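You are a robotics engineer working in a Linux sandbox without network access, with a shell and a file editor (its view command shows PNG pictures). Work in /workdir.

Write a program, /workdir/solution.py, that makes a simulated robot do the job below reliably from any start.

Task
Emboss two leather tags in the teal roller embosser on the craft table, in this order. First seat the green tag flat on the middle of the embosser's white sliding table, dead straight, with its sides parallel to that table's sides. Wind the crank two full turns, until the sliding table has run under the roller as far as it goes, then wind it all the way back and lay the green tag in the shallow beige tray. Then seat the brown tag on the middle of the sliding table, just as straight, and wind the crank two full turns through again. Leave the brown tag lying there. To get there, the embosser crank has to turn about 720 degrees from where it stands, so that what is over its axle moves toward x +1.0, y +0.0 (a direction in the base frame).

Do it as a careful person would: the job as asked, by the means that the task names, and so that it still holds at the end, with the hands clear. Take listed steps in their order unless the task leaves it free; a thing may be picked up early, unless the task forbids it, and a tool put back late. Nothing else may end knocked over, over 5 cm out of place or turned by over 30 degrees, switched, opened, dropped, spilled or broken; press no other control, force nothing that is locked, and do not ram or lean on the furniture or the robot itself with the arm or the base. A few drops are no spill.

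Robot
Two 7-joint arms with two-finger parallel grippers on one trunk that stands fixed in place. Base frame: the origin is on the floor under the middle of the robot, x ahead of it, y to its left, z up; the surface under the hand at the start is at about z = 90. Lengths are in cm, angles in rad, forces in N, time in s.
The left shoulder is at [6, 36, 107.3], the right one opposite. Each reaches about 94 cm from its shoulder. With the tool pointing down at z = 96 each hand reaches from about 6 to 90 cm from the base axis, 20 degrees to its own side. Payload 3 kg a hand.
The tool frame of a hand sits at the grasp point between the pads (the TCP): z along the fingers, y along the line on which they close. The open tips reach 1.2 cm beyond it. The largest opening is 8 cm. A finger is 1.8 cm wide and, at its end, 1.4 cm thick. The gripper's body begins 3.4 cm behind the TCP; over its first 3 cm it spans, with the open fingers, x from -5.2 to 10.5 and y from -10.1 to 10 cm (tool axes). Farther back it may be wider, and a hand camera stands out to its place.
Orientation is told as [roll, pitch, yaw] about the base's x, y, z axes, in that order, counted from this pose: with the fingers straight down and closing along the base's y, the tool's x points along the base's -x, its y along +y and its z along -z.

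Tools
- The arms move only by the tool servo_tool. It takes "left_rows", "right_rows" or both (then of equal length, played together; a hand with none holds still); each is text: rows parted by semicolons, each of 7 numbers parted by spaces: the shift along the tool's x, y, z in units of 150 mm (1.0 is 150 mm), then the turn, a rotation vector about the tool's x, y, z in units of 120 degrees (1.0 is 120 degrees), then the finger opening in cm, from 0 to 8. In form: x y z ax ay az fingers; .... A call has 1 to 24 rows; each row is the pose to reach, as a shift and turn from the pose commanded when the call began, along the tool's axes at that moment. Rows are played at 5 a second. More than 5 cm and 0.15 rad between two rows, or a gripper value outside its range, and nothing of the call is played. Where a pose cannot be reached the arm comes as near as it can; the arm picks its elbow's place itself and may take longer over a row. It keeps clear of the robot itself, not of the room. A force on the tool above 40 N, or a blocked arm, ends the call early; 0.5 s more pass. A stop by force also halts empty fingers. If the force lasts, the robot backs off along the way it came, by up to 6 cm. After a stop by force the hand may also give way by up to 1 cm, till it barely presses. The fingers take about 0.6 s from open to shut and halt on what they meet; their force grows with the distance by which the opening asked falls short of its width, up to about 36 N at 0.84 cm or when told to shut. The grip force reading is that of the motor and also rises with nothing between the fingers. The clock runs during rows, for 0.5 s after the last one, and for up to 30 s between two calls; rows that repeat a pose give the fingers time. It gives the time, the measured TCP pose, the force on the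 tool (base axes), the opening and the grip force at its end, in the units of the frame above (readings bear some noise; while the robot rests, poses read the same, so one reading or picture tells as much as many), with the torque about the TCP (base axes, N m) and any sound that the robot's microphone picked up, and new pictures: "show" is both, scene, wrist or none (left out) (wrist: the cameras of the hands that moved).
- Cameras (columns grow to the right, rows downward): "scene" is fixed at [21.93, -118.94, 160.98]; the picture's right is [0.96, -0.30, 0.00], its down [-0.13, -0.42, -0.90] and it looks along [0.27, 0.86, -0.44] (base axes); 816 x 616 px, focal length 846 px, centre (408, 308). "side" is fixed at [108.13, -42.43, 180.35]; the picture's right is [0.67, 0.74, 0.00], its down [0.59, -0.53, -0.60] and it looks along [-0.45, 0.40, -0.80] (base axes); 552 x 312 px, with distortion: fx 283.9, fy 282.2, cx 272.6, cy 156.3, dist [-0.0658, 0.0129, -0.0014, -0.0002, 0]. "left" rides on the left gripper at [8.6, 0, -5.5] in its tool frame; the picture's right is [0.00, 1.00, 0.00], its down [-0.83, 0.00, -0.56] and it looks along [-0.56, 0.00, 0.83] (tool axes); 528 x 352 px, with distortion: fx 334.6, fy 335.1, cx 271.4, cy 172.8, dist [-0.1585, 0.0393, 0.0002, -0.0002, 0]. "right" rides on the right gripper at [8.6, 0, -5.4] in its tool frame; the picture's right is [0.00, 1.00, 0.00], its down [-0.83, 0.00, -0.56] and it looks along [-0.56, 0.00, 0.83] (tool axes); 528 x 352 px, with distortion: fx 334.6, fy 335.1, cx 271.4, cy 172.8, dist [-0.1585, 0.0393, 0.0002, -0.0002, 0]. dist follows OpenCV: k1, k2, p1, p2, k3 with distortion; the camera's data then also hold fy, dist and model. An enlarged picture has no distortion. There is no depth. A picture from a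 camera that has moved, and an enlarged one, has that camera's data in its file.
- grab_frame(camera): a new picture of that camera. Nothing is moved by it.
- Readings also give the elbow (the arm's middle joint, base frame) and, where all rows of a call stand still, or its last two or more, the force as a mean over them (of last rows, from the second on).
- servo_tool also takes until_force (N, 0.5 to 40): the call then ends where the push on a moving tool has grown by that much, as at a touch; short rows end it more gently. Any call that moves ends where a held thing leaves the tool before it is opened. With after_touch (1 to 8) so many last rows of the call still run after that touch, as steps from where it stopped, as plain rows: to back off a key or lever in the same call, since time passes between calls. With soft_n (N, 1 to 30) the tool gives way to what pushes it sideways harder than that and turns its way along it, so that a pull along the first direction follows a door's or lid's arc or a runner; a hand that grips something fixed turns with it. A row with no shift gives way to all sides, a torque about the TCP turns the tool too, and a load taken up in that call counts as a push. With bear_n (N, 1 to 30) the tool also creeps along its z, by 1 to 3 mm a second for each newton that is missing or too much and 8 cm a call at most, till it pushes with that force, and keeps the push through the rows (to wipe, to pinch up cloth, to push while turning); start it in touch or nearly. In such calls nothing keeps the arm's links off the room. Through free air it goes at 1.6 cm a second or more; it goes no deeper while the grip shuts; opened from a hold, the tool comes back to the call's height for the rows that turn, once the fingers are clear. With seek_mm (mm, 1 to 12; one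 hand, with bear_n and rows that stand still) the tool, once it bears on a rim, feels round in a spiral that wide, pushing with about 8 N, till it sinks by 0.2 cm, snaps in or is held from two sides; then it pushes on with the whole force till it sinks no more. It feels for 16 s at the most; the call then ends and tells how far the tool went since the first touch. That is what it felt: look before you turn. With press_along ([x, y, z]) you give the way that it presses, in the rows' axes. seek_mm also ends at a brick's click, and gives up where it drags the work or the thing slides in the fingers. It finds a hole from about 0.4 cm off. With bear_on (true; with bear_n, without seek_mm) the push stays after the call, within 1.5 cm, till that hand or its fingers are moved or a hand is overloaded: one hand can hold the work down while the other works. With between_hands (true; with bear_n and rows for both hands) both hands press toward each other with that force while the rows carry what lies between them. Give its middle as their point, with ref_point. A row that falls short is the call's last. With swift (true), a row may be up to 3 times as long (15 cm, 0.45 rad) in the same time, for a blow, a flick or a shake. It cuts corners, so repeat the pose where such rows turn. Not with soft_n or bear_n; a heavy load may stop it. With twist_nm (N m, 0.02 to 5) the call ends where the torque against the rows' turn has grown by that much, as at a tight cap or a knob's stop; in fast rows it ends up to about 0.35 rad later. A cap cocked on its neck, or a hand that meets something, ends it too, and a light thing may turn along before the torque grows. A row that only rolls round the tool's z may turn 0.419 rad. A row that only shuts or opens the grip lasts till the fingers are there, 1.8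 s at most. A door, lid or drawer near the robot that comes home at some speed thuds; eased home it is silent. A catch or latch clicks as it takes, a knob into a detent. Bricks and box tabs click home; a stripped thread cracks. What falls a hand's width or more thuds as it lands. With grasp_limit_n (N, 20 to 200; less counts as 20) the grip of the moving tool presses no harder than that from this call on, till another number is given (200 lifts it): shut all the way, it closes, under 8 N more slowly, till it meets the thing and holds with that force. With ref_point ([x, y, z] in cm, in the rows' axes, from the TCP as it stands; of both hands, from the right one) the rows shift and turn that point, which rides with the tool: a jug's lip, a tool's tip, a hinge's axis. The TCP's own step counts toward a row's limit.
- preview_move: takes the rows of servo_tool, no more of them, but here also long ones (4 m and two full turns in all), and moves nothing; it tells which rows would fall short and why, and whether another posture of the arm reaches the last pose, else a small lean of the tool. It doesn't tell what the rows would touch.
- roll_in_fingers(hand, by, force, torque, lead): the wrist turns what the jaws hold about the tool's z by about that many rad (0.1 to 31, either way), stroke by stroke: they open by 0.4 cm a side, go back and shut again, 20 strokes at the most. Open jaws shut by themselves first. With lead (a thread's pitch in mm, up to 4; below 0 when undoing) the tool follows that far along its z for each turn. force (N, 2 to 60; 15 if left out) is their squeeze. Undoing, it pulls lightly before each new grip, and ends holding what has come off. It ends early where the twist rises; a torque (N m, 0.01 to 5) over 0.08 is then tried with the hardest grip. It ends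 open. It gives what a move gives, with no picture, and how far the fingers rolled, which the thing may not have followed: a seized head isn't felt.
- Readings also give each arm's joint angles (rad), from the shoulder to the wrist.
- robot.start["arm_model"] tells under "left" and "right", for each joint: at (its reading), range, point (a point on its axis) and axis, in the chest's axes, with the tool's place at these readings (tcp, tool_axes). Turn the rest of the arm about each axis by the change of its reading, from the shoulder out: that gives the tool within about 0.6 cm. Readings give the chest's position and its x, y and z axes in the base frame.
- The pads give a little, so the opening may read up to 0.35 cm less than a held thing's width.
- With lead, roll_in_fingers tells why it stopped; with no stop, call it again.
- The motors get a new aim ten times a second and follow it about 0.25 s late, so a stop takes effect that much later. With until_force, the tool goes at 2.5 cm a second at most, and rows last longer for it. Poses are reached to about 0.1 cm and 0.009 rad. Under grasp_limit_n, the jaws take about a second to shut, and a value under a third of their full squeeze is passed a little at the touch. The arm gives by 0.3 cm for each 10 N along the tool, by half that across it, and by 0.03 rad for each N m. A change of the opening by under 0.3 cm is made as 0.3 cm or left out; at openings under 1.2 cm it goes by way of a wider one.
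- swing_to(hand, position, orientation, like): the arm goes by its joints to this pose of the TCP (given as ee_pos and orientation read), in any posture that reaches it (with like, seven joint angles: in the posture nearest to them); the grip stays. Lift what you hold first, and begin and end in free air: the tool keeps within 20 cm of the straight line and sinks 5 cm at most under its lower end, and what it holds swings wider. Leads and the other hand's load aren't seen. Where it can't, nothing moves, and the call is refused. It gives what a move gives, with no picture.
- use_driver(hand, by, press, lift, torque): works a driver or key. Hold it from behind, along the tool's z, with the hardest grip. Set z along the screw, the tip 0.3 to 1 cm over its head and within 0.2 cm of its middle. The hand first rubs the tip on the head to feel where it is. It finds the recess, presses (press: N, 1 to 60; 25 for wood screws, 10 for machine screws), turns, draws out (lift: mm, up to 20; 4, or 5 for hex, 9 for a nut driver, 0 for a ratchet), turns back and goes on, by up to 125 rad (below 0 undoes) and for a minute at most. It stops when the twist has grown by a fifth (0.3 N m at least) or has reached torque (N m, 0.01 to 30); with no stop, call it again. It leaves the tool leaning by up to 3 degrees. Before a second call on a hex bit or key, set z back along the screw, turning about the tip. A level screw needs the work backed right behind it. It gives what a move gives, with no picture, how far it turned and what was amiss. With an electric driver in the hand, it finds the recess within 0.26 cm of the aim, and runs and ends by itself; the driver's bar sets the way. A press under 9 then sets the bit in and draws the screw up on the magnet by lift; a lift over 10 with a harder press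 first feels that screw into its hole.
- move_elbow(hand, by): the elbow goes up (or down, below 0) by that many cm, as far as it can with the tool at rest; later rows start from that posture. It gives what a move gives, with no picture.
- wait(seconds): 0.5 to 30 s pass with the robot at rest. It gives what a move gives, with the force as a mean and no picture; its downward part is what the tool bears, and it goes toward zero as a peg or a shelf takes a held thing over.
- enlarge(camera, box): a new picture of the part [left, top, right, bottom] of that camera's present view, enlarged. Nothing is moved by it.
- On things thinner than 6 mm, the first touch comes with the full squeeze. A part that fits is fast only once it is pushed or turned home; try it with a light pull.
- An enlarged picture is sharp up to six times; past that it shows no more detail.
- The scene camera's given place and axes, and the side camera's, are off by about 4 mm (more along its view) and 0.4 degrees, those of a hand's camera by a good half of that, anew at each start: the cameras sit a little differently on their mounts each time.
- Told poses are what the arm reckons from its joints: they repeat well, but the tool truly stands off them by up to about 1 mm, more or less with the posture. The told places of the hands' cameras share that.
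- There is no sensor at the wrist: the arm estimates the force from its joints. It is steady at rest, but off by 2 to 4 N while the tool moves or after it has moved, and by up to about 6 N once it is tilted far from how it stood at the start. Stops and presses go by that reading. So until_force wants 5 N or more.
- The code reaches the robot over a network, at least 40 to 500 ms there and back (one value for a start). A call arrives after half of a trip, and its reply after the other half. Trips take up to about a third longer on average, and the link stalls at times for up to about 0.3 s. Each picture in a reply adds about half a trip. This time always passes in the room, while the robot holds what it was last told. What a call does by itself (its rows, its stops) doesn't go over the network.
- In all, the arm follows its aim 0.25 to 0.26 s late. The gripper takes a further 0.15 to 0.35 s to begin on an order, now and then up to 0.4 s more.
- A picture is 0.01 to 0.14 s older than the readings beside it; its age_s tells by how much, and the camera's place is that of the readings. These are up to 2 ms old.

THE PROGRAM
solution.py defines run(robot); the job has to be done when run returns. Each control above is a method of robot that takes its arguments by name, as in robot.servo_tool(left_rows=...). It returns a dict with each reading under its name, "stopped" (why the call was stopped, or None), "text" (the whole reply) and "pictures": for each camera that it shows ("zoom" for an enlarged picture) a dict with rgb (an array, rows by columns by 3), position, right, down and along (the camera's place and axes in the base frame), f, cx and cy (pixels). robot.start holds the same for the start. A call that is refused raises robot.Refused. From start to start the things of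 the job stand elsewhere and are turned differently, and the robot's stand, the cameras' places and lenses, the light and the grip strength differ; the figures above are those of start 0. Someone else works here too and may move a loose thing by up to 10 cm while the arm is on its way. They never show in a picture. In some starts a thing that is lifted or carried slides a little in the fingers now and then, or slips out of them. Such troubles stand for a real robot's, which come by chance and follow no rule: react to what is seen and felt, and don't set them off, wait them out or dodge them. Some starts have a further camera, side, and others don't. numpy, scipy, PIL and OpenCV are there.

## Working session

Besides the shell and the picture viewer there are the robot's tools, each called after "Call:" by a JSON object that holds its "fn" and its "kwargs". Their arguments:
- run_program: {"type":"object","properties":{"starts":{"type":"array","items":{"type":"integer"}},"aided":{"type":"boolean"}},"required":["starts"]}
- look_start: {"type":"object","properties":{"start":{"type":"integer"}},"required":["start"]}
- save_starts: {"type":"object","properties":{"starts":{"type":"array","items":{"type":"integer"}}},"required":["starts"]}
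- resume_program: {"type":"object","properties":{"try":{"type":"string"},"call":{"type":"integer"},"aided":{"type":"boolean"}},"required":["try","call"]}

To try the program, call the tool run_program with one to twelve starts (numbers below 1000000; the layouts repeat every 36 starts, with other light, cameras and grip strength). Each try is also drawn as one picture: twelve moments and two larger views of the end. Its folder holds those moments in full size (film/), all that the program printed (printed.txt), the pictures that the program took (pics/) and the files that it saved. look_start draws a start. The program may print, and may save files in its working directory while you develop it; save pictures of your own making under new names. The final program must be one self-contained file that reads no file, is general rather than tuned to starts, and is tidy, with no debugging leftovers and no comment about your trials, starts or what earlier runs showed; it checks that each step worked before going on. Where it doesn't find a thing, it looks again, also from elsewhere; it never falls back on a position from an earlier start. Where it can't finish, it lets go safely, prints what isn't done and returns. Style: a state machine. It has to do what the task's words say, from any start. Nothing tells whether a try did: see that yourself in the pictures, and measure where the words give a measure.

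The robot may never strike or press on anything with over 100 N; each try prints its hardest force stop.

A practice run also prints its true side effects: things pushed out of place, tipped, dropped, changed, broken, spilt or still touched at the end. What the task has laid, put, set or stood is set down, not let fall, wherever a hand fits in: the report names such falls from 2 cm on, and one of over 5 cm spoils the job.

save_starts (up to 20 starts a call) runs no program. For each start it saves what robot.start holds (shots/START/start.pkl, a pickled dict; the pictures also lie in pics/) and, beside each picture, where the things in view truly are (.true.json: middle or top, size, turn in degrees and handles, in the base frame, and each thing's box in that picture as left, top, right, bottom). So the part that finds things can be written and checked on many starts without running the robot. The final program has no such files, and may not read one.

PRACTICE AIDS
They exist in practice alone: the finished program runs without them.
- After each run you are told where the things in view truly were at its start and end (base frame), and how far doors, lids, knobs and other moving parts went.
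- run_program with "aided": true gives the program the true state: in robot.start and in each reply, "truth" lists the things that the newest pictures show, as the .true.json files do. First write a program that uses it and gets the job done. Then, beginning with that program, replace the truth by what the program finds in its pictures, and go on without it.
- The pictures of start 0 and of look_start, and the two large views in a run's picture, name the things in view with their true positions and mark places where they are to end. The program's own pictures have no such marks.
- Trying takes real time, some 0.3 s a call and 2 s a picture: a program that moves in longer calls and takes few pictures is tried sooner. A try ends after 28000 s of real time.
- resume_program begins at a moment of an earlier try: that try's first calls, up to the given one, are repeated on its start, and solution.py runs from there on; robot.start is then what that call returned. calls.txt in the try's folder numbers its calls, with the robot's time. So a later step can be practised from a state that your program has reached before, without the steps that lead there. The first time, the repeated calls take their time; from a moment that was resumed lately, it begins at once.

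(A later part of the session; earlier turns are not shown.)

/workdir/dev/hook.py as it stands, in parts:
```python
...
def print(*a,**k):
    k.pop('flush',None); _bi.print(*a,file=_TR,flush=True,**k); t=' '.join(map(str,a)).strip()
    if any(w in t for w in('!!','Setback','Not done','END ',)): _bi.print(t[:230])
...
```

```bash
cd /workdir && cat src/50_hand.py src/60_plan.py
```

```text
# ---------------------------------------------------------------- a hand

class Stuck(Exception):
    """A step could not be carried out as planned."""


class Slipped(Stuck):
    """The thing that a hand carried has left its fingers."""


def in_calls(rows):
    """Splits rows into parts that fit into one call each."""
    return np.array_split(rows, -(-len(rows) // 24))


class Hand:
    """One arm: moves through poses and takes pictures.  held is a gripped tag's frame within the hand's."""

    def __init__(self, robot, name):
        self.robot, self.name, self.side = robot, name, SIDES[name]
        self.reading = robot.start
        self.asked_gap = OPEN
        self.camera_offset, self.tint = np.zeros(3), np.ones(3)
        self.held = None

    @property
    def pose(self):
        place, orientation = self.reading[f"{self.name}_ee_pos"], self.reading[f"{self.name}_orientation"]
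        return within_twist(self.side, [*place, *orientation])

    @property
    def gap(self):
        return self.reading[f"{self.name}_finger_gap"]

    @property
    def spans_tag(self):
        return abs(self.gap - TAG[1]) < 0.5

    @property
    def laden(self):
        return self.held is not None

    @property
    def balls(self):
        edge = self.held.world(footprint(TAG, 0.2)) if self.laden else np.zeros((0, 3))
        return np.vstack([hand_balls(self.gap), np.c_[edge, np.full(len(edge), 0.2)]])

    def play(self, poses, **limits):
        here = self.pose
        axes = hand_axes(here) @ TOOL_DOWN
        shifts = (poses[:, :3] - here[:3]) @ axes / 15
        turns = Rotation.from_matrix(axes.T @ hand_axes(poses) @ TOOL_DOWN).as_rotvec() / np.radians(120)
        rows = "; ".join(" ".join(f"{value:.5f}" for value in (*shift, *turn, self.asked_gap))
                         for shift, turn in zip(shifts, turns))
        self.reading = self.robot.servo_tool(**{f"{self.name}_rows": rows}, **limits)
        if self.laden and ("left the tool" in (self.reading["stopped"] or "") or not self.spans_tag):
            raise Slipped("the tag is no longer in the fingers")

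    def follow(self, poses, gap=None, **limits):
        """Goes through the poses.  False if the move was stopped; where it falls short, it backs off."""
        self.asked_gap = self.asked_gap if gap is None else gap
        for part in in_calls(poses):
            way = within_twist(self.side, [self.pose, *part])
            self.play(part, **limits)
            if self.reading["stopped"]:
                return False
            if "bear_n" not in limits and stretch(self.pose, way[-1]) > 1.5:
                back = way[np.argmin(stretch(self.pose, way))::-1][:8]
                for rows in in_calls(np.vstack([line(self.pose, back[0], 1.0), back])):
                    self.play(rows)
                raise Stuck(f"the {self.name} hand fell short of its pose")
        return True

    def move(self, pose, step, gap=None, **limits):
        """Goes straight to a pose near by.  False if the move was stopped."""
        return self.follow(line(self.pose, within_twist(self.side, pose), step), gap, **limits)

    def grip(self, gap, **limits):
        self.follow(np.tile(self.pose, (4, 1)), gap, **limits)

    def view(self, picture=None):
        if picture is None:
            picture = self.robot.grab_frame(camera=self.name)["pictures"][self.name]
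        frame = hand_frame(self.pose)
        return View(picture, finger_blocks(frame, self.gap), frame.axes @ self.camera_offset, self.tint)

    def calibrate(self, picture):
        offset = camera_offset(View(picture), self.pose)
        if offset is not None:
            self.camera_offset = offset
        self.tint = camera_tint(View(picture), self.pose)


# ---------------------------------------------------------------- choosing poses

GRASP_GAP, DRAG_GAP, PINCH_GAP = 7.7, 1.6, 4.5
HOVER, HIGH_HOVER = 2.5, 5.5
CAGE_GAP, CAGE_OPEN, CAGE_DEPTH, CAGE_SIDE, CAGE_LIFT = 0.8, 5.0, 2.0, -19.4, 5.3
PINCH_HEIGHT = 2.8
LOOK_ANGLE = 0.47

# A hand's move of a tag from one pose of contact to another, and the frame that the tag has then.
Plan = namedtuple("Plan", "cost side start end goal")


def pose_cost(side, poses, gap, boxes, lift=HOVER):
    """How awkward each pose is; infinite where it, or the pose over it, is out of reach or lacks room."""
    poses = within_twist(side, poses)
    spare = np.minimum(spare_reach(side, poses), spare_reach(side, raised(poses, lift)))
    cost, near = np.full(len(poses), np.inf), spare >= 0
    if near.any():
        free = room(side, poses[near], hand_balls(gap), boxes)
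        cost[near] = np.where(free > 0.35, 2 * np.maximum(1.8 - free, 0) ** 2, np.inf)
    return cost + 0.3 * np.maximum(2 - spare, 0) + 0.3 * np.abs(poses[:, 5] - azimuth(side, poses))


def tip_poses(points, yaws, pitches):
    """Hand poses whose fingertips rest on the points."""
    poses = np.zeros((len(points), 6))
    poses[:, 4], poses[:, 5] = pitches, yaws
    poses[:, :3] = points + TIP * hand_axes(poses)[:, :, 2]
    poses[:, 2] += FINGER_HALF * np.abs(np.sin(poses[:, 4]))
    return poses


def hold_poses(tag, holds):
    """Hand poses that hold a tag across its width; a hold is (turn, offset along the tag, pitch)."""
    turn, offset, pitch = holds.T
    local = tip_poses(np.outer(offset * np.cos(turn), [1, 0, 0]), turn, pitch)
    return np.c_[tag.world(local[:, :3]), Rotation.from_matrix(tag.axes @ hand_axes(local)).as_euler("xyz")]


def higher_than(boxes, z):
    return [box for box in boxes if box.corners()[:, 2].max() > z + 0.1]


def plan_carry(tag, goals, boxes, sides, near=None):
    """The best way to take a tag to one of the goals, each a (cost, frame) pair; or None.
    A hold that is near a given pose is preferred."""
    holds = grid((0, np.pi), (0, -1.2, 1.2, -2.3, 2.3, -3.2, 3.2), (0, -0.08, -0.16, -0.25, 0.12))
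    around = boxes if tag.tilt > LEAN else higher_than(boxes, tag.origin[2])
    picks, plans = hold_poses(tag, holds), []
    for side in sides if abs(tag.roll) < 0.2 else ():
        pick_cost = pose_cost(side, picks, GRASP_GAP, around)
        pick_cost += 0.15 * holds[:, 1] ** 2 + 12 * np.abs(holds[:, 2])
        if near is not None:
            pick_cost += np.minimum(2 * stretch(within_twist(side, near), within_twist(side, picks)), 3)
        for goal_cost, goal in goals:
            usable = np.argsort(pick_cost)[:min(np.isfinite(pick_cost).sum(), max(240 // len(goals), 4))]
            if len(usable):
                puts = hold_poses(goal, holds[usable] * [0, 1, 1])
                cost = pick_cost[usable] + pose_cost(side, puts, GRASP_GAP, higher_than(boxes, goal.origin[2]))
                cost += 0.4 * np.abs(within_twist(side, puts) - within_twist(side, picks[usable]))[:, 5]
                best = np.argmin(cost)
                plans.append(Plan(cost[best] + goal_cost, side, picks[usable[best]], puts[best], goal))
    return cheapest(plans)


def cheapest(plans):
    return min((plan for plan in plans if np.isfinite(plan.cost)), key=lambda plan: plan.cost, default=None)


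def footprint(size, height):
    x, y = size[:2] / 2
    return np.vstack([grid(span(-x, x, 1), (-y, y), [height]), grid((-x, x), span(-y, y, 1), [height])])


def slides_freely(frame, move, points, boxes):
    """Whether a thing's footprint can make a move (dx, dy, dyaw) without closing in on a block."""
    path = np.array([frame.moved(*move * share).world(points) for share in span(0, 1, 0.1)])
    for box in boxes:
        free = box.distance(path).min(1)
        if free.min() < min(0.8, free[0] - 0.05):
            return False
    return True


def plan_drag(tag, goals, boxes, sides, supported, lift):
    """A drag with the fingertips to a spot from which the tag can be carried to a goal; or None."""
    blocks, middle = higher_than(boxes, tag.origin[2]), footprint(TAG / 2, 0.2)
    touches = grid((0, -2.5, 2.5), (0, -1.5, 1.5), np.radians(np.arange(0, 360, 30)), (0, -0.18, -0.35))
    starts = tip_poses(tag.world(np.c_[touches[:, :2], np.full(len(touches), TAG[2])]), *touches[:, 2:].T)
    manner = 0.5 * np.hypot(*touches[:, :2].T) - 2 * touches[:, 3]
    start_costs = {side: manner + pose_cost(side, starts, DRAG_GAP, blocks, lift) for side in sides}
    plans = []
    for length in (3, 5, 7, 10, 13, 17, 22):
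        for shift in (length * heading(angle) for angle in np.radians(np.arange(0, 360, 30))):
            moved = tag.moved(*shift[:2])
            free = min(box.distance(moved.world(footprint(TAG, 0.2))).min() for box in blocks)
            if free < 1 or not supported(moved.origin) or not slides_freely(tag, shift, middle, blocks):
                continue
            carry = plan_carry(moved, goals, boxes, sides)
            for side in sides if carry else ():
                usable = np.argsort(start_costs[side])[:12]
                ends = starts[usable] + np.r_[shift, 0, 0, 0]
                cost = start_costs[side][usable] + pose_cost(side, ends, DRAG_GAP, blocks) + carry.cost + 0.25 * length
                best = np.argmin(cost)
                plans.append(Plan(cost[best], side, starts[usable[best]], ends[best], moved))
        best = cheapest(plans)
        if best and best.cost < 0.6 * length + 3:
            break
    return cheapest(plans)


def crank_poses(side, embosser, angles, lift=0.0):
    """Hand poses with the crank's handle in the hollow behind the pads, leaning only as far as the reach needs."""
    angles, lift = np.broadcast_arrays(np.atleast_1d(np.asarray(angles, float)), lift)
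    leans = np.arange(0, 0.55, 0.005).repeat(2) * np.tile([1, -1], 110)
    poses = np.zeros((len(angles), len(leans), 6))
    poses[..., 3], poses[..., 5] = leans, embosser.yaw + np.pi / 2
    ups = hand_axes(poses[0])[:, :, 2]
    handles = embosser.world(handle_place(angles) + [0, CAGE_SIDE, 0])
    poses[..., :3] = handles[:, None] + (lift - CAGE_DEPTH)[:, None, None] * ups
    poses = within_twist(side, poses)
    fits = (spare_reach(side, poses.reshape(-1, 6)) >= 0).reshape(poses.shape[:2])
    return poses[np.arange(len(angles)), fits.argmax(1)] if fits.any(1).all() else None


def plan_crank(embosser, boxes, sides):
    """Which hand winds the crank, and the balls that it and the handle sweep near the table; or None."""
    angles, options = np.radians(np.arange(0, 360, 6)), []
    for side in sides:
        poses = crank_poses(side, embosser, angles)
        if poses is None or crank_poses(side, embosser, angles, CAGE_LIFT) is None:
            continue
        if room(side, poses, hand_balls(CAGE_GAP), boxes).min() > 0.35:
            options.append((np.abs(poses[:, 3]).max() - 0.002 * spare_reach(side, poses).min(), side, poses))
    if not options:
        return None
    _, side, poses = min(options, key=lambda option: option[0])
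    centres, radii = arm_balls(side, poses, hand_balls(CAGE_GAP))
    handle = [embosser.world(handle_place(angles) + [0, v, 0]) for v in span(HANDLE_END + 0.8, HANDLE_ROOT + 0.8, 1)]
    sweep = np.vstack([np.c_[centres.reshape(-1, 3), np.tile(radii, len(poses))],
                       np.c_[np.vstack(handle), np.full(len(handle) * len(angles), HANDLE_RADIUS)]])
    return side, sweep[sweep[:, 2] - sweep[:, 3] < TABLE + TRAY[2] + 0.6]


def room_for_crank(tray, sweep):
    """How far the tray stays to the side of what the crank and its hand sweep."""
    return (tray_block(tray).distance(np.c_[sweep[:, :2], np.full(len(sweep), TABLE + 2)]) - sweep[:, 3]).min()


def pinch_poses(tray, pinches):
    """Hand poses that pinch the tray's wall; a pinch is (x, y, turn, pitch) in the tray's frame."""
    points = tray.world(np.c_[pinches[:, :2], np.full(len(pinches), PINCH_HEIGHT)])
    return np.c_[points, np.zeros(len(pinches)), pinches[:, 3], tray.yaw + pinches[:, 2]]


def move_size(moves):
    """How far moves (dx, dy, dyaw) take the tray's walls."""
    return np.hypot(moves[..., 0], moves[..., 1]) + 9 * np.abs(moves[..., 2])


def tray_moves():
    moves = grid(span(-15, 15, 1), span(-15, 15, 1), np.radians(np.arange(-75, 76, 12.5)))
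    return moves[np.argsort(move_size(moves))]


def clearing_moves(tray, sweep, clutter):
    """Moves that take the tray out of the crank's sweep: the short ones that keep off the clutter come first."""
    clutter, others = clutter[tray_block(tray).distance(clutter) > 1.2], []
    for move in tray_moves():
        goal = tray.moved(*move)
        if room_for_crank(goal, sweep) > 1.6:
            others.append(move)
            if tray_block(goal).distance(clutter).min(initial=np.inf) > 1.0:
                yield others.pop()
            while others and move_size(move) > move_size(others[0]) + 8:
                yield others.pop(0)
    yield from others


def plan_slide(tray, moves, fixed, boxes, sides, on_table):
    """The first of the moves that a hand can slide the tray by, with the hand's side and poses; or None."""
    x, y = TRAY[:2] / 2 - TRAY_SHEET / 2
    pinches = np.vstack([grid((0, -4, 4, -8, 8), (-y, y), (0, np.pi), (0, -0.12)),
                         grid((-x, x), (0, -3, 3, -6, 6), (-np.pi / 2, np.pi / 2), (0, -0.12))])
    manner = 0.1 * np.abs(pinches[:, :2]).min(1) - 10 * pinches[:, 3]
    start_costs = {side: manner + pose_cost(side, pinch_poses(tray, pinches), PINCH_GAP, boxes, 3.5) for side in sides}
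    for move in moves:
        if not (on_table(tray.moved(*move).origin) and slides_freely(tray, move, footprint(TRAY, 0.2), fixed)):
            continue
        shares = span(0, 1, 0.4 / max(np.hypot(*move[:2]) + 14 * abs(move[2]), 0.4))
        options = []
        for side in sides:
            for index in np.argsort(start_costs[side])[:min(np.isfinite(start_costs[side]).sum(), 16)]:
                poses = np.vstack([pinch_poses(tray.moved(*move * share), pinches[[index]]) for share in shares])
                poses = within_twist(side, poses)
                if np.abs(np.diff(poses[:, 5])).max() < 1:
                    cost = pose_cost(side, poses[::-4], PINCH_GAP, boxes, 3.5).max() + start_costs[side][index]
                    options.append((cost, side, poses))
        cost, side, poses = min(options, key=lambda option: option[0], default=(np.inf, None, None))
        if np.isfinite(cost):
            return move, side, poses
    return None


def look_poses(target, looks):
    """Hand poses that show the target in the open part of the picture; a look is (distance, pitch, yaw)."""
    poses = np.c_[np.zeros((len(looks), 4)), looks[:, 1:]]
    lines = looks[:, :1] * [np.sin(LOOK_ANGLE), 0, -np.cos(LOOK_ANGLE)] + LENS
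    poses[:, :3] = target - np.einsum("nij,nj->ni", hand_axes(poses), lines)
    return poses
```

```bash
cd /workdir && tail -22 runs/019_start90/trace.txt | cut -c1-330; cat > /tmp/sl.py <<'E'
import pickle,glob,numpy as np
np.set_printoptions(suppress=True,linewidth=200,precision=2)
for d in sorted(glob.glob('/workdir/runs/01[239]_*'))+sorted(glob.glob('/workdir/runs/009_*')):
    try: L=pickle.load(open(d+'/log.pkl','rb'))
    except Exception as e: continue
    C=L['calls']
    for i,c in enumerate(C):
        if c['stop'] and 'left the tool' in c['stop']:
            p=C[i-1]
            print(d[-11:],c['n'],c['state'],c['stop'][:20],'from',p['pose'],'gap',p['gap'],'->',c['pose'],'gap',c['gap'],'dt %.1f'%(c['t']-p['t']))
E
python /tmp/sl.py
```

```text
[take_crank c110 t342]   cage gap 0.72 [-0.7  0.7  1.6]
[wind c113 t352] 177 [ 1. -0.  2.] 354 [-2.  1.  2.] 531 [ 3.  0. -2.] 708 [-2.  0. -0.] 726 [-2. -0.  2.] 726 [-4. -1.  4.]
[check_wind c119 t392]   travel 14.3Done: wind the brown tag through.

[return_tray c122 t397]   tray score 0.74   pinch 0.3 [-6.8  2.2  0. ]   tray score 0.75   surprise [-0.2 -0.2  0. ]
    E [64.85, 10.08, 90.0, 0.12] press [65.01, -46.86, 90.0, 0.14] tray [77.86, -18.12, 90.0, 117.0] {'green': [78.11, -17.89, 90.4, 0.22], 'brown': [53.27, 10.16, 95.0, 0.4]}
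[return_tray c132 t426]   pinch 0.3 [0.2 0.2 0. ]   tray score 0.74   surprise [-0.2  -0.2   0.02]
    E [64.85, 10.08, 90.0, 0.12] press [65.01, -46.86, 90.0, 0.14] tray [77.86, -18.12, 90.0, 118.0] {'green': [78.31, -17.69, 90.4, 0.22], 'brown': [53.27, 10.16, 95.0, 0.4]}
[return_tray c140 t449]   pinch 0.3 [ 0.2   0.2  -0.02]   tray score 0.76   surprise [-0.2  0.2  0. ]
    E [64.85, 10.08, 90.0, 0.12] press [65.01, -46.86, 90.0, 0.14] tray [77.86, -17.72, 90.0, 117.0] {'green': [78.52, -17.5, 90.4, -0.78], 'brown': [53.27, 10.16, 95.0, 0.4]}
[return_tray c148 t471]   pinch 0.3 [ 0.2 -0.2  0. ]   tray score 0.76   surprise [-0.4  0.   0. ]
    E [64.85, 10.08, 90.0, 0.12] press [65.01, -46.86, 90.0, 0.14] tray [77.66, -17.92, 90.0, 117.0] {'green': [78.72, -17.7, 90.4, -0.78], 'brown': [53.27, 10.16, 95.0, 0.4]}
[return_tray c156 t494]   pinch 0.3 [0.4 0.  0. ]   tray score 0.76   surprise [-0.2 -0.2  0. ]
    E [64.85, 10.08, 90.0, 0.12] press [65.01, -46.86, 90.0, 0.14] tray [77.86, -18.12, 90.0, 117.0] {'green': [79.12, -17.7, 90.4, -0.78], 'brown': [53.27, 10.16, 95.0, 0.4]}
[return_tray c164 t517]   pinch 0.3 [0.2 0.2 0. ]   tray score 0.75   surprise [-0.4 -0.2  0. ]
    E [64.85, 10.08, 90.0, 0.12] press [65.01, -46.86, 90.0, 0.14] tray [77.66, -18.12, 90.0, 117.0] {'green': [79.32, -17.5, 90.4, -0.78], 'brown': [53.27, 10.16, 95.0, 0.4]}
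[return_tray c172 t540]Done: leave the tray where it stood.

    E [64.85, 10.08, 90.0, 0.12] press [65.01, -46.86, 90.0, 0.14] tray [77.66, -18.12, 90.0, 117.0] {'green': [79.32, -17.5, 90.4, -0.78], 'brown': [53.27, 10.16, 95.0, 0.4]}
[withdraw c172 t540]Done: take the hands clear.

END calls 173 t 546.4 max elbow dev 3.7 cpu 69
012_start63 17 carry_tag stopped in row 5 (le from [81.29 22.58 93.66  0.    0.   -1.34] gap 5.88 -> [76.24 22.64 93.69  0.01 -0.03 -1.26] gap 0.83 dt 8.4
012_start63 94 carry_tag stopped in row 7 (le from [44.03 34.85 93.71 -0.    0.    1.41] gap 5.88 -> [47.14 29.13 93.72 -0.   -0.04  1.06] gap 0.0 dt 8.4
012_start65 89 carry_tag stopped in row 14 (l from [45.88 23.87 93.72  0.   -0.01 -0.15] gap 5.88 -> [52.67  8.85 93.74  0.   -0.12 -0.2 ] gap 0.0 dt 9.8
012_start65 99 carry_tag stopped in row 22 (l from [51.59 12.28 93.76  0.   -0.   -0.31] gap 5.88 -> [58.52 -9.96 98.6   0.    0.01  0.01] gap 2.55 dt 10.2
012_start70 17 carry_tag stopped in row 4 (le from [54.11 58.71 94.62 -0.   -0.14  0.41] gap 5.89 -> [50.58 53.47 96.36  0.   -0.16  0.25] gap 0.0 dt 2.0
012_start70 91 carry_tag stopped in row 4 (le from [58.77 62.81 93.74  0.   -0.    0.34] gap 5.89 -> [56.34 59.2  93.74 -0.    0.    0.17] gap 0.0 dt 6.8
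013_start39 17 pick_tag stopped in row 5 (le from [70.62 26.89 91.26  0.    0.   -2.43] gap 5.9 -> [70.61 26.87 93.79  0.    0.   -2.43] gap 4.91 dt 1.9
013_start46 16 carry_tag stopped in row 13 (l from [56.1  22.87 94.45 -0.   -0.02 -0.51] gap 5.9 -> [53.16  6.33 98.79  0.   -0.01 -0.04] gap 0.0 dt 3.3
013_start46 94 carry_tag stopped in row 9 (le from [49.59 33.64 93.7   0.    0.   -1.18] gap 5.9 -> [49.44 26.22 94.33 -0.   -0.12 -0.75] gap 0.8 dt 7.8
019_start72 81 carry_tag stopped in row 14 (l from [51.14 36.1  93.72  0.   -0.   -1.56] gap 5.89 -> [53.99 22.49 93.67  0.   -0.1  -1.09] gap 0.76 dt 10.0
019_start80 89 carry_tag stopped in row 6 (ri from [62.92  1.4  93.78 -0.    0.    0.69] gap 5.88 -> [61.57 -2.76 93.75  0.   -0.02  0.4 ] gap 0.0 dt 8.7
019_start80 99 carry_tag stopped in row 9 (ri from [61.97 -1.27 93.75 -0.01  0.01  0.5 ] gap 5.88 -> [60.37 -6.37 93.72  0.   -0.05  0.07] gap 4.9 dt 8.4
019_start85 14 pick_tag stopped in row 5 (le from [77.67 12.29 91.38  0.   -0.08 -0.99] gap 5.9 -> [77.64 12.31 93.63  0.   -0.08 -0.99] gap 2.45 dt 1.5
019_start88 66 carry_tag stopped in row 7 (ri from [ 31.66 -51.01  97.15  -0.01  -0.01  -0.83] gap 5.87 -> [ 25.97 -58.25  97.04   0.     0.01  -0.77] gap 0.36 dt 2.2
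019_start88 105 lay_tag stopped in row 1 (ri from [ 44.73 -37.75  98.61   0.01   0.    -0.79] gap 5.87 -> [ 44.76 -37.78  98.5    0.01   0.    -0.79] gap 0.0 dt 1.3
019_start89 16 carry_tag stopped in row 5 (le from [52.18 11.7  95.62  0.    0.   -0.56] gap 5.89 -> [51.96  7.49 97.9  -0.    0.01 -0.23] gap 0.78 dt 1.9
019_start90 80 carry_tag stopped in row 9 (le from [49.45 42.47 93.75  0.   -0.    0.26] gap 5.88 -> [51.15 34.51 93.72 -0.   -0.09 -0.01] gap 0.0 dt 7.9
019_start90 90 carry_tag stopped in row 4 (le from [50.87 37.85 93.77  0.   -0.   -0.  ] gap 5.88 -> [51.29 34.94 93.75  0.   -0.11 -0.05] gap 0.75 dt 6.4
009_start12 37 carry_tag stopped in row 3 (ri from [ 65.18 -12.05 105.81   0.01   0.     0.66] gap 5.89 -> [ 64.75 -13.31 105.85  -0.     0.01   0.42] gap 4.29 dt 0.9
/009_start2 25 carry_tag stopped in row 7 (ri from [ 78.99 -36.99  93.84   0.     0.    -1.55] gap 5.98 -> [ 79.   -36.97 101.44   0.     0.    -1.55] gap 4.88 dt 2.0
/009_start2 37 carry_tag stopped in row 14 (r from [ 79.07 -37.07  93.83   0.    -0.    -1.55] gap 5.88 -> [ 77.46 -36.99 110.89   0.    -0.    -1.51] gap 0.77 dt 3.9
```

```bash
cd /workdir && cat src/10_geometry.py src/20_view.py src/30_find.py
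```

```text
"""Emboss two leather tags in the roller embosser.

Lengths are in cm and angles in rad.  A hand pose is (x, y, z, roll, pitch, yaw), as the robot
tells it; the hand's own frame has z up the fingers, y along the jaws and the camera at -x.
The embosser's frame lies on the table under the roller: u along the feed, v to its left.
"""
import itertools
from collections import Counter, namedtuple

import cv2
import numpy as np
from scipy.spatial.transform import Rotation

# The things of the job
TABLE = 90.0
TAG = np.array([9.0, 6.0, 0.4])
BEVEL, LEAN = 0.03, 0.1
TRAY = np.array([26.0, 20.0, 4.0])
TRAY_SHEET, TRAY_FLOOR = 0.3, 0.4
BED, PLATE = 4.0, 5.0
PLATE_REAR, PLATE_FRONT, PLATE_SIDE = -17.4, 4.0, 7.5
SEAT = -11.5
TRAVEL, FULL_WIND = 16.0, 4 * np.pi
AXLE, CRANK_ARM, HANDLE_RADIUS = 11.0, 6.5, 1.1
HANDLE_ROOT, HANDLE_END = -13.2, -20.3

# The robot
TOOL_DOWN = np.diag([-1.0, 1.0, -1.0])
OPEN = 8.0
TIP, FINGER_HALF = 1.2, 0.9
LENS = np.array([-8.6, 0.0, 5.5])
UP = np.array([0.0, 0.0, 1.0])


# ---------------------------------------------------------------- geometry

def wrap(angle, period=2 * np.pi):
    return (angle + period / 2) % period - period / 2


def unit(vectors):
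    return vectors / np.maximum(np.linalg.norm(vectors, axis=-1, keepdims=True), 1e-9)


def heading(yaw):
    return np.array([np.cos(yaw), np.sin(yaw), 0.0])


def grid(*axes):
    return np.array(list(itertools.product(*axes)), float)


def span(low, high, step):
    return np.linspace(low, high, max(int(np.ceil(abs(high - low) / step)), 1) + 1)


def ramp(value, zero, one):
    return np.clip((value - zero) / (one - zero), 0, 1)


def hand_axes(poses):
    return Rotation.from_euler("xyz", np.asarray(poses)[..., 3:]).as_matrix()


def hand_frame(pose):
    return Frame(pose[:3], pose[5], pose[3], pose[4])


def raised(pose, by):
    return pose + np.array([0, 0, by, 0, 0, 0.0])


class Frame:
    """Where a thing stands: its origin and its axes in the base frame."""

    def __init__(self, origin, yaw, roll=0.0, pitch=0.0):
        self.origin = np.array(origin, float)
        self.yaw, self.roll, self.pitch = yaw, roll, pitch
        self.axes = Rotation.from_euler("xyz", [roll, pitch, yaw]).as_matrix()

    def world(self, points):
        return np.asarray(points, float) @ self.axes.T + self.origin

    def local(self, points):
        return (np.asarray(points, float) - self.origin) @ self.axes

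    def moved(self, dx=0.0, dy=0.0, dyaw=0.0, dz=0.0, droll=0.0, dpitch=0.0):
        return Frame(self.origin + [dx, dy, dz], self.yaw + dyaw, self.roll + droll, self.pitch + dpitch)

    @property
    def tilt(self):
        return float(np.arccos(min(self.axes[2, 2], 1.0)))

    def outer(self, frame):
        """A frame that is given within this one, in the base frame."""
        return frame_of(self.world(frame.origin), self.axes @ frame.axes)

    def inner(self, frame):
        """A frame that is given in the base frame, within this one."""
        return frame_of(self.local(frame.origin), self.axes.T @ frame.axes)


def frame_of(origin, axes):
    roll, pitch, yaw = Rotation.from_matrix(axes).as_euler("xyz")
    return Frame(origin, yaw, roll, pitch)


class Box:
    """A block in a frame, given by its ranges along the frame's three axes."""

    def __init__(self, frame, *ranges):
        self.frame = frame
        self.low, self.high = np.array(ranges, float).T

    def corners(self):
        return self.frame.world(grid(*zip(self.low, self.high)))

    def distance(self, points):
        """Signed distance of points from the block: below zero inside."""
        local = self.frame.local(points)
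        beyond = np.maximum(self.low - local, local - self.high)
        return np.linalg.norm(np.maximum(beyond, 0), axis=-1) + np.minimum(beyond.max(-1), 0)

    def hides(self, eye, points):
        """Which points lie behind the block, as seen from the eye."""
        start = self.frame.local(eye)
        ray = self.frame.local(points) - start
        ray = np.where(np.abs(ray) < 1e-9, 1e-9, ray)
        one, two = (self.low - start) / ray, (self.high - start) / ray
        enter, leave = np.minimum(one, two).max(-1), np.maximum(one, two).min(-1)
        return (enter < leave) & (leave > 0) & (enter < 1)


# ---------------------------------------------------------------- pictures

class View:
    """One picture with its camera and the colour channels that the finders use."""

    def __init__(self, picture, blockers=(), shift=(0.0, 0.0, 0.0), tint=(1.0, 1.0, 1.0)):
        self.eye = np.array(picture["position"], float) + shift
        self.axes = np.array([picture[name] for name in ("right", "down", "along")], float)
        self.focal = np.array([picture["f"], picture.get("fy", picture["f"])])
        self.centre = np.array([picture["cx"], picture["cy"]]) - 0.5
        self.dist = np.array(picture.get("dist", np.zeros(5)), float)
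        self.blockers = list(blockers)
        rgb = (np.asarray(picture["rgb"]) / tint).astype(np.float32)
        self.size = np.array(rgb.shape[1::-1])
        self.red, self.green, self.blue = cv2.split(cv2.GaussianBlur(rgb, (0, 0), 0.7))
        self.light = (self.red + self.green + self.blue) / 3
        self.warm = np.log((self.red + 4) / (self.green + 4))
        self.cool = np.log((self.blue + 4) / (self.green + 4))

    def project(self, points):
        """Pixels of points, and which of them fall inside the picture."""
        seen = (np.asarray(points, float) - self.eye) @ self.axes.T
        x, y = np.moveaxis(seen[..., :2] / np.maximum(seen[..., 2:], 0.1), -1, 0)
        k1, k2, p1, p2, k3 = self.dist
        r2 = x * x + y * y
        gain = 1 + r2 * (k1 + r2 * (k2 + r2 * k3))
        bent = np.stack([x * gain + 2 * p1 * x * y + p2 * (r2 + 2 * x * x),
                         y * gain + 2 * p2 * x * y + p1 * (r2 + 2 * y * y)], -1)
        pixels = np.clip(bent * self.focal + self.centre, -1e4, 1e4)
        inside = (seen[..., 2] > 1) & (r2 < 2.5) & np.all((pixels >= 1) & (pixels <= self.size - 2), -1)
        return pixels, inside

    def visible(self, points, boxes=()):
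        shown = self.project(points)[1]
        for box in [*self.blockers, *boxes]:
            shown[shown] = ~box.hides(self.eye, points[shown])
        return shown

    def on_plane(self, pixels, z):
        """Where the rays through pixels meet the level plane at height z."""
        matrix = np.array([[self.focal[0], 0, self.centre[0]], [0, self.focal[1], self.centre[1]], [0, 0, 1]])
        flat = cv2.undistortPoints(np.asarray(pixels, float).reshape(-1, 1, 2), matrix, self.dist)[:, 0]
        rays = np.c_[flat, np.ones(len(flat))] @ self.axes
        return self.eye + rays * ((z - self.eye[2]) / np.minimum(rays[:, 2:], -1e-3))


def sample(channel, pixels):
    return cv2.remap(channel, pixels.astype(np.float32), None, cv2.INTER_LINEAR, borderMode=cv2.BORDER_REPLICATE)


# An outline: points on a thing's edges, the edges' directions, and the way from dark to bright.
Outline = namedtuple("Outline", "points along bright")
Fit = namedtuple("Fit", "change support scatter count")


def outline(segments, step):
    parts = []
    for start, end, bright in segments:
        start, end = np.array(start, float), np.array(end, float)
        length = np.linalg.norm(end - start)
        points = start + span(0, 1, step / length)[:, None] * (end - start)
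        parts.append([points, *(np.tile(row, (len(points), 1)) for row in ((end - start) / length, bright))])
    return Outline(*(np.vstack(column).astype(float) for column in zip(*parts)))


def edge_normals(view, frame, edges):
    """Pixels of an outline's points, and the picture directions across it from dark to bright."""
    pixels, ahead, bright = (view.project(frame.world(edges.points + 0.05 * step))[0]
                             for step in (0, edges.along, edges.bright))
    normals = unit(ahead - pixels)[:, ::-1] * [1, -1]
    return pixels, normals * np.where(np.sum(normals * (bright - pixels), 1) < 0, -1, 1)[:, None]


def trace_edges(channel, pixels, normals, reach):
    """The steepest rise of the channel across each edge point: its pixel and its steepness."""
    offsets = np.arange(-reach - 1, reach + 1.01, 0.5)
    profile = sample(channel, pixels[:, None] + normals[:, None] * offsets[:, None])
    slope, offsets = profile[:, 2:] - profile[:, :-2], offsets[1:-1]
    peak = np.argmax((slope * np.exp(-0.5 * (offsets / reach) ** 2))[:, 1:-1], 1) + 1
    before, top, after = (slope[np.arange(len(peak)), peak + k] for k in (-1, 0, 1))
    fine = np.clip(0.5 * (after - before) / np.maximum(2 * top - before - after, 1e-6), -1, 1)
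    return pixels + normals * (offsets[peak] + 0.5 * fine)[:, None], top


def fit_edges(view, channel, edges, place, unknowns, reaches, boxes=()):
    """Fits an outline to a picture.  place(change) gives the outline's frame.

    The fit tells the change, the share of the visible outline that lies on an edge of the
    picture, the scatter about it in pixels and the number of visible points."""
    change = np.zeros(unknowns)
    for reach in reaches:
        frame = place(change)
        shown = view.visible(frame.world(edges.points), boxes)
        if shown.sum() < 12:
            return Fit(change, 0.0, np.inf, int(shown.sum()))
        part = Outline(*(column[shown] for column in edges))
        pixels, normals = edge_normals(view, frame, part)
        targets, steepness = trace_edges(channel, pixels, normals, reach)

        def misses(trial):
            return np.sum((view.project(place(trial).world(part.points))[0] - targets) * normals, 1)

        miss = misses(change)
        slopes = np.stack([(misses(change + 1e-4 * axis) - miss) / 1e-4 for axis in np.eye(unknowns)], 1)
        trust = np.clip((steepness - 1.5) / 4, 0, 1)
        step = np.zeros(unknowns)
        for scale in (reach, reach / 2, reach / 4, reach / 4):
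            weights = trust / (1 + ((miss + slopes @ step) / scale) ** 2)
            normal = slopes.T @ (slopes * weights[:, None])
            step = -np.linalg.solve(normal + 5 * np.eye(unknowns), slopes.T @ (weights * miss))
        change = change + step
    miss = misses(change)
    allowed = np.maximum(1.3, 0.07 * view.focal[0] / np.linalg.norm(frame.world(part.points) - view.eye, axis=1))
    good = (np.abs(miss) < allowed) & (trust > 0.4)
    return Fit(change, float(good.mean()), float(np.sqrt(np.mean(np.minimum(miss ** 2, 4)))), len(miss))


# ---------------------------------------------------------------- the things as blocks

def embosser_blocks(frame, travel=0.0):
    return [Box(frame, (-19.7, 17), (-8.5, 8.5), (0, BED)),
            Box(frame, (PLATE_REAR + travel, PLATE_FRONT + travel), (-PLATE_SIDE, PLATE_SIDE), (BED, PLATE)),
            *embosser_bridge(frame), *bolt_plates(frame, (-13.2, 11), 8.5)]


def embosser_bridge(frame):
    return [Box(frame, (-4, 4), (8, 11), (0, 15.2)), Box(frame, (-4, 4), (-11, -8), (0, 15.2)),
            Box(frame, (-2.7, 2.7), (-9.5, 9.5), (PLATE + 0.4, 16.6))]


def handle_place(angle):
    return np.stack([CRANK_ARM * np.sin(angle), np.zeros_like(angle), AXLE + CRANK_ARM * np.cos(angle)], -1)


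def crank_blocks(frame, angle):
    """The crank's arm and its handle."""
    crank = Frame(frame.world([0, 0, AXLE]), frame.yaw, pitch=angle)
    thick = (-HANDLE_RADIUS, HANDLE_RADIUS)
    return [Box(crank, (-1.5, 1.5), (HANDLE_ROOT - 0.25, -11), (-1.5, CRANK_ARM + 1.3)),
            Box(crank, thick, (HANDLE_END, HANDLE_ROOT), CRANK_ARM + np.array(thick))]


def press_blocks(frame):
    return [Box(frame, (-19.6, 14.3), (-10.6, 10.6), (0, 3)), Box(frame, (7, 13.5), (-3.5, 3.5), (0, 29.3)),
            Box(frame, (-9, 13.5), (-3.5, 3.5), (21.5, 29.3)), Box(frame, (-9.7, -2.3), (-3.7, 3.7), (0, 34)),
            Box(frame, (-10.5, 5), (-14.5, -2.5), (23, 49)), *bolt_plates(frame, (-13.5, 8), 10.6)]


def bolt_plates(frame, places, beyond):
    return [Box(frame, (u - 1.2, u + 1.2), sorted(side * np.array([beyond, beyond + 2.2])), (0, 0.6))
            for u in places for side in (1, -1)]


def tray_block(frame):
    return Box(frame, (-TRAY[0] / 2, TRAY[0] / 2), (-TRAY[1] / 2, TRAY[1] / 2), (0, TRAY[2]))


def tray_walls(frame):
    x, y = TRAY[:2] / 2
    return [wall for side in (1, -1) for wall in (
        Box(frame, sorted(side * np.array([x - TRAY_SHEET, x])), (-y, y), (0, TRAY[2])),
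        Box(frame, (-x, x), sorted(side * np.array([y - TRAY_SHEET, y])), (0, TRAY[2])))]


def tag_block(frame):
    return Box(frame, (-TAG[0] / 2, TAG[0] / 2), (-TAG[1] / 2, TAG[1] / 2), (0, TAG[2]))


def finger_blocks(frame, gap):
    return [Box(frame, (-1.2, 1.2), sorted([side * (gap / 2 - 0.1), side * (gap / 2 + wide)]), heights)
            for side in (1, -1) for wide, heights in ((1.6, (-1.1, 0.6)), (3.0, (0.4, 5.0)))]


# ---------------------------------------------------------------- finding things

def is_teal(view):
    return ramp(view.warm, -0.06, -0.16) * ramp(view.green, 45, 70) * ramp(view.cool, -0.3, -0.2)


def is_white(view):
    return ramp(np.abs(view.warm), 0.15, 0.09) * ramp(view.cool, -0.12, -0.06) * ramp(view.light, 90, 130)


def is_red(view):
    return ramp(view.warm, 0.5, 0.62) * ramp(view.cool, -0.4, -0.25)


def is_beige(view):
    return (ramp(view.warm, -0.08, -0.02) * ramp(view.warm, 0.32, 0.24)
            * ramp(view.cool, -0.02, -0.07) * ramp(view.cool, -0.6, -0.45) * ramp(view.light, 40, 70))


def is_green(view):
    return ramp(view.warm, -0.05, -0.13) * ramp(view.cool, 0.15, 0.06) * ramp(view.light, 165, 140)


def is_brown(view):
    return ramp(view.warm, 0.2, 0.28) * ramp(view.warm, 0.68, 0.58) * ramp(view.warm + view.cool, -0.15, -0.05)


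TAG_COLOURS = {"green": is_green, "brown": is_brown}

# A thing's looks from above, in layers: colour, height, weight and patches (u from, to, v from, to).
EMBOSSER_LOOKS = [(is_teal, BED, 1.0, [(5, 16.5, -8, 8), (-19.5, -17.7, -8, 8)]),
                  (is_teal, 10.0, 0.7, [(-3.5, 3.5, 8.3, 10.7), (-3.5, 3.5, -10.7, -8.3)]),
                  (is_teal, 0.0, -0.5, [(-19, -6, 11, 14), (-19, -6, -14, -11), (-25, -22, -8, 8), (19, 22, -8, 8)]),
                  (is_white, PLATE, 1.0, [(-17, -4, -7.2, 7.2)]),
                  (is_white, 16.0, 0.3, [(-2.3, 2.3, -9, 9)])]
PRESS_LOOKS = [(is_red, 3.0, 1.0, [(-19.5, 13.5, 5.5, 10.5), (-19.5, 13.5, -10.5, -5.5), (-19.5, -12, -6, 6)]),
               (is_red, 12.0, 0.4, [(7.5, 13, -3, 3)]),
               (is_red, 26.0, 0.6, [(-8.5, 13, -3, 3)]),
               (is_red, 0.0, -1.0, [(-20, 14, 13, 16), (-20, 14, -16, -13), (-25, -22, -11, 11), (16, 19, -11, 11)])]


def plan_grid(centre, radius, step, height):
    ticks = np.arange(-round(radius / step), round(radius / step) + 1) * step
    x, y = np.meshgrid(centre[0] + ticks, centre[1] + ticks)
    return np.dstack([x, y, np.full_like(x, TABLE + height)])


def patch_kernel(patches, yaw, step):
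    local = Frame((0, 0, 0), yaw).local(plan_grid((0, 0), np.abs(patches).max() * 1.3 + step, step, 0))
    u, v = local[..., 0], local[..., 1]
    kernel = sum(ramp(np.minimum(np.minimum(u - a, b - u), np.minimum(v - c, d - v)), -step / 2, step / 2)
                 for a, b, c, d in patches)
    return (kernel / kernel.sum()).astype(np.float32)


def best_place(score_at, places, yaws):
    """The frame that scores highest, and its score; score_at(yaw) scores all places of a grid."""
    best = (-np.inf, None)
    for yaw in yaws:
        scores = score_at(yaw)
        index = np.unravel_index(np.argmax(scores), scores.shape)
        if scores[index] > best[0]:
            best = (float(scores[index]), Frame([*places[index][:2], TABLE], yaw))
    return best[1], best[0]


def match_looks(views, looks, centre, radius, step, yaws, boxes=()):
    """Where a thing's coloured layers agree best with all the views, and how well (1: one view in full)."""
    maps = []
    for colour, height, weight, patches in looks:
        places = plan_grid(centre, radius, step, height)
        votes = sum((sample(colour(view), view.project(places)[0]) - 0.3) * view.visible(places, boxes)
                    for view in views)
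        maps.append((weight * votes.astype(np.float32), patches))
    full = sum(0.7 * weight if weight > 0 else -0.3 * weight for _, _, weight, _ in looks)
    return best_place(lambda yaw: sum(cv2.filter2D(votes, -1, patch_kernel(patches, yaw, step),
                                                   borderType=cv2.BORDER_CONSTANT)
                                      for votes, patches in maps) / full, places, yaws)


def find_embosser(views):
    frame, _ = match_looks(views, EMBOSSER_LOOKS, (55, 0), 115, 2.0, np.radians(np.arange(-180, 180, 7.5)))
    frame, score = match_looks(views, EMBOSSER_LOOKS, frame.origin, 34, 0.7,
                               frame.yaw + np.radians(np.arange(-9, 10, 1.5)))
    return frame if score >= 0.7 else None


def find_press(views, embosser):
    """The red press, which is bolted to the table facing the same way as the embosser; or None."""
    frame, score = match_looks(views, PRESS_LOOKS, embosser.origin, 72, 0.8, [embosser.yaw])
    return frame if score >= 0.4 else None


def pad_outline():
    """The black pads of the open fingers, as the hand's camera sees them."""
    tip, back, half, outer = -0.87, 0.52, 0.97, OPEN / 2 + 0.887
    return outline([segment for s in (1, -1) for segment in (
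        ((-half, s * (outer - 0.55), tip), (-half, s * (outer - 0.1), tip), (0, 0, -1)),
        ((-half, s * outer, back - 0.15), (-half, s * outer, tip + 0.15), (0, s, 0)),
        ((0.1 - half, s * outer, back), (half - 0.1, s * outer, back), (0, s, 0)),
        ((half, s * (outer - 0.55), back), (half, s * (outer - 0.1), back), (1, 0, 0)))], 0.08)


def camera_offset(view, pose):
    """How far a hand's camera sits off its told place (hand frame), from where it sees the open pads."""
    edges, frame = pad_outline(), hand_frame(pose)
    normals = 2.5 * edge_normals(view, frame, edges)[1][::2]
    shifts = grid(*[span(-0.9, 0.9, 0.12)] * 3)
    pixels = view.project(frame.world(edges.points[::2] - shifts[:, None]))[0]
    light = np.log(view.light + 10)
    contrast = np.clip(sample(light, pixels + normals) - sample(light, pixels - normals), -0.4, 0.4)
    rough = shifts[contrast.mean(1).argmax()]
    fit = fit_edges(view, view.light, edges, lambda change: hand_frame([*frame.world(-rough - change), *pose[3:]]),
                    3, (3, 2, 2))
    return rough + fit.change if fit.support > 0.6 else None


def camera_tint(view, pose):
    """A hand camera's colour cast as red, green and blue gains, from how it shows the open grey fingers."""
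    flanks = grid([-1.0], np.r_[span(4.5, 5.2, 0.1), span(-4.5, -5.2, 0.1)], span(0.9, 1.5, 0.1))
    pixels = view.project(hand_frame(pose).world(flanks))[0][None]
    return np.exp([np.median(sample(view.warm, pixels)), 0, np.median(sample(view.cool, pixels))])
```

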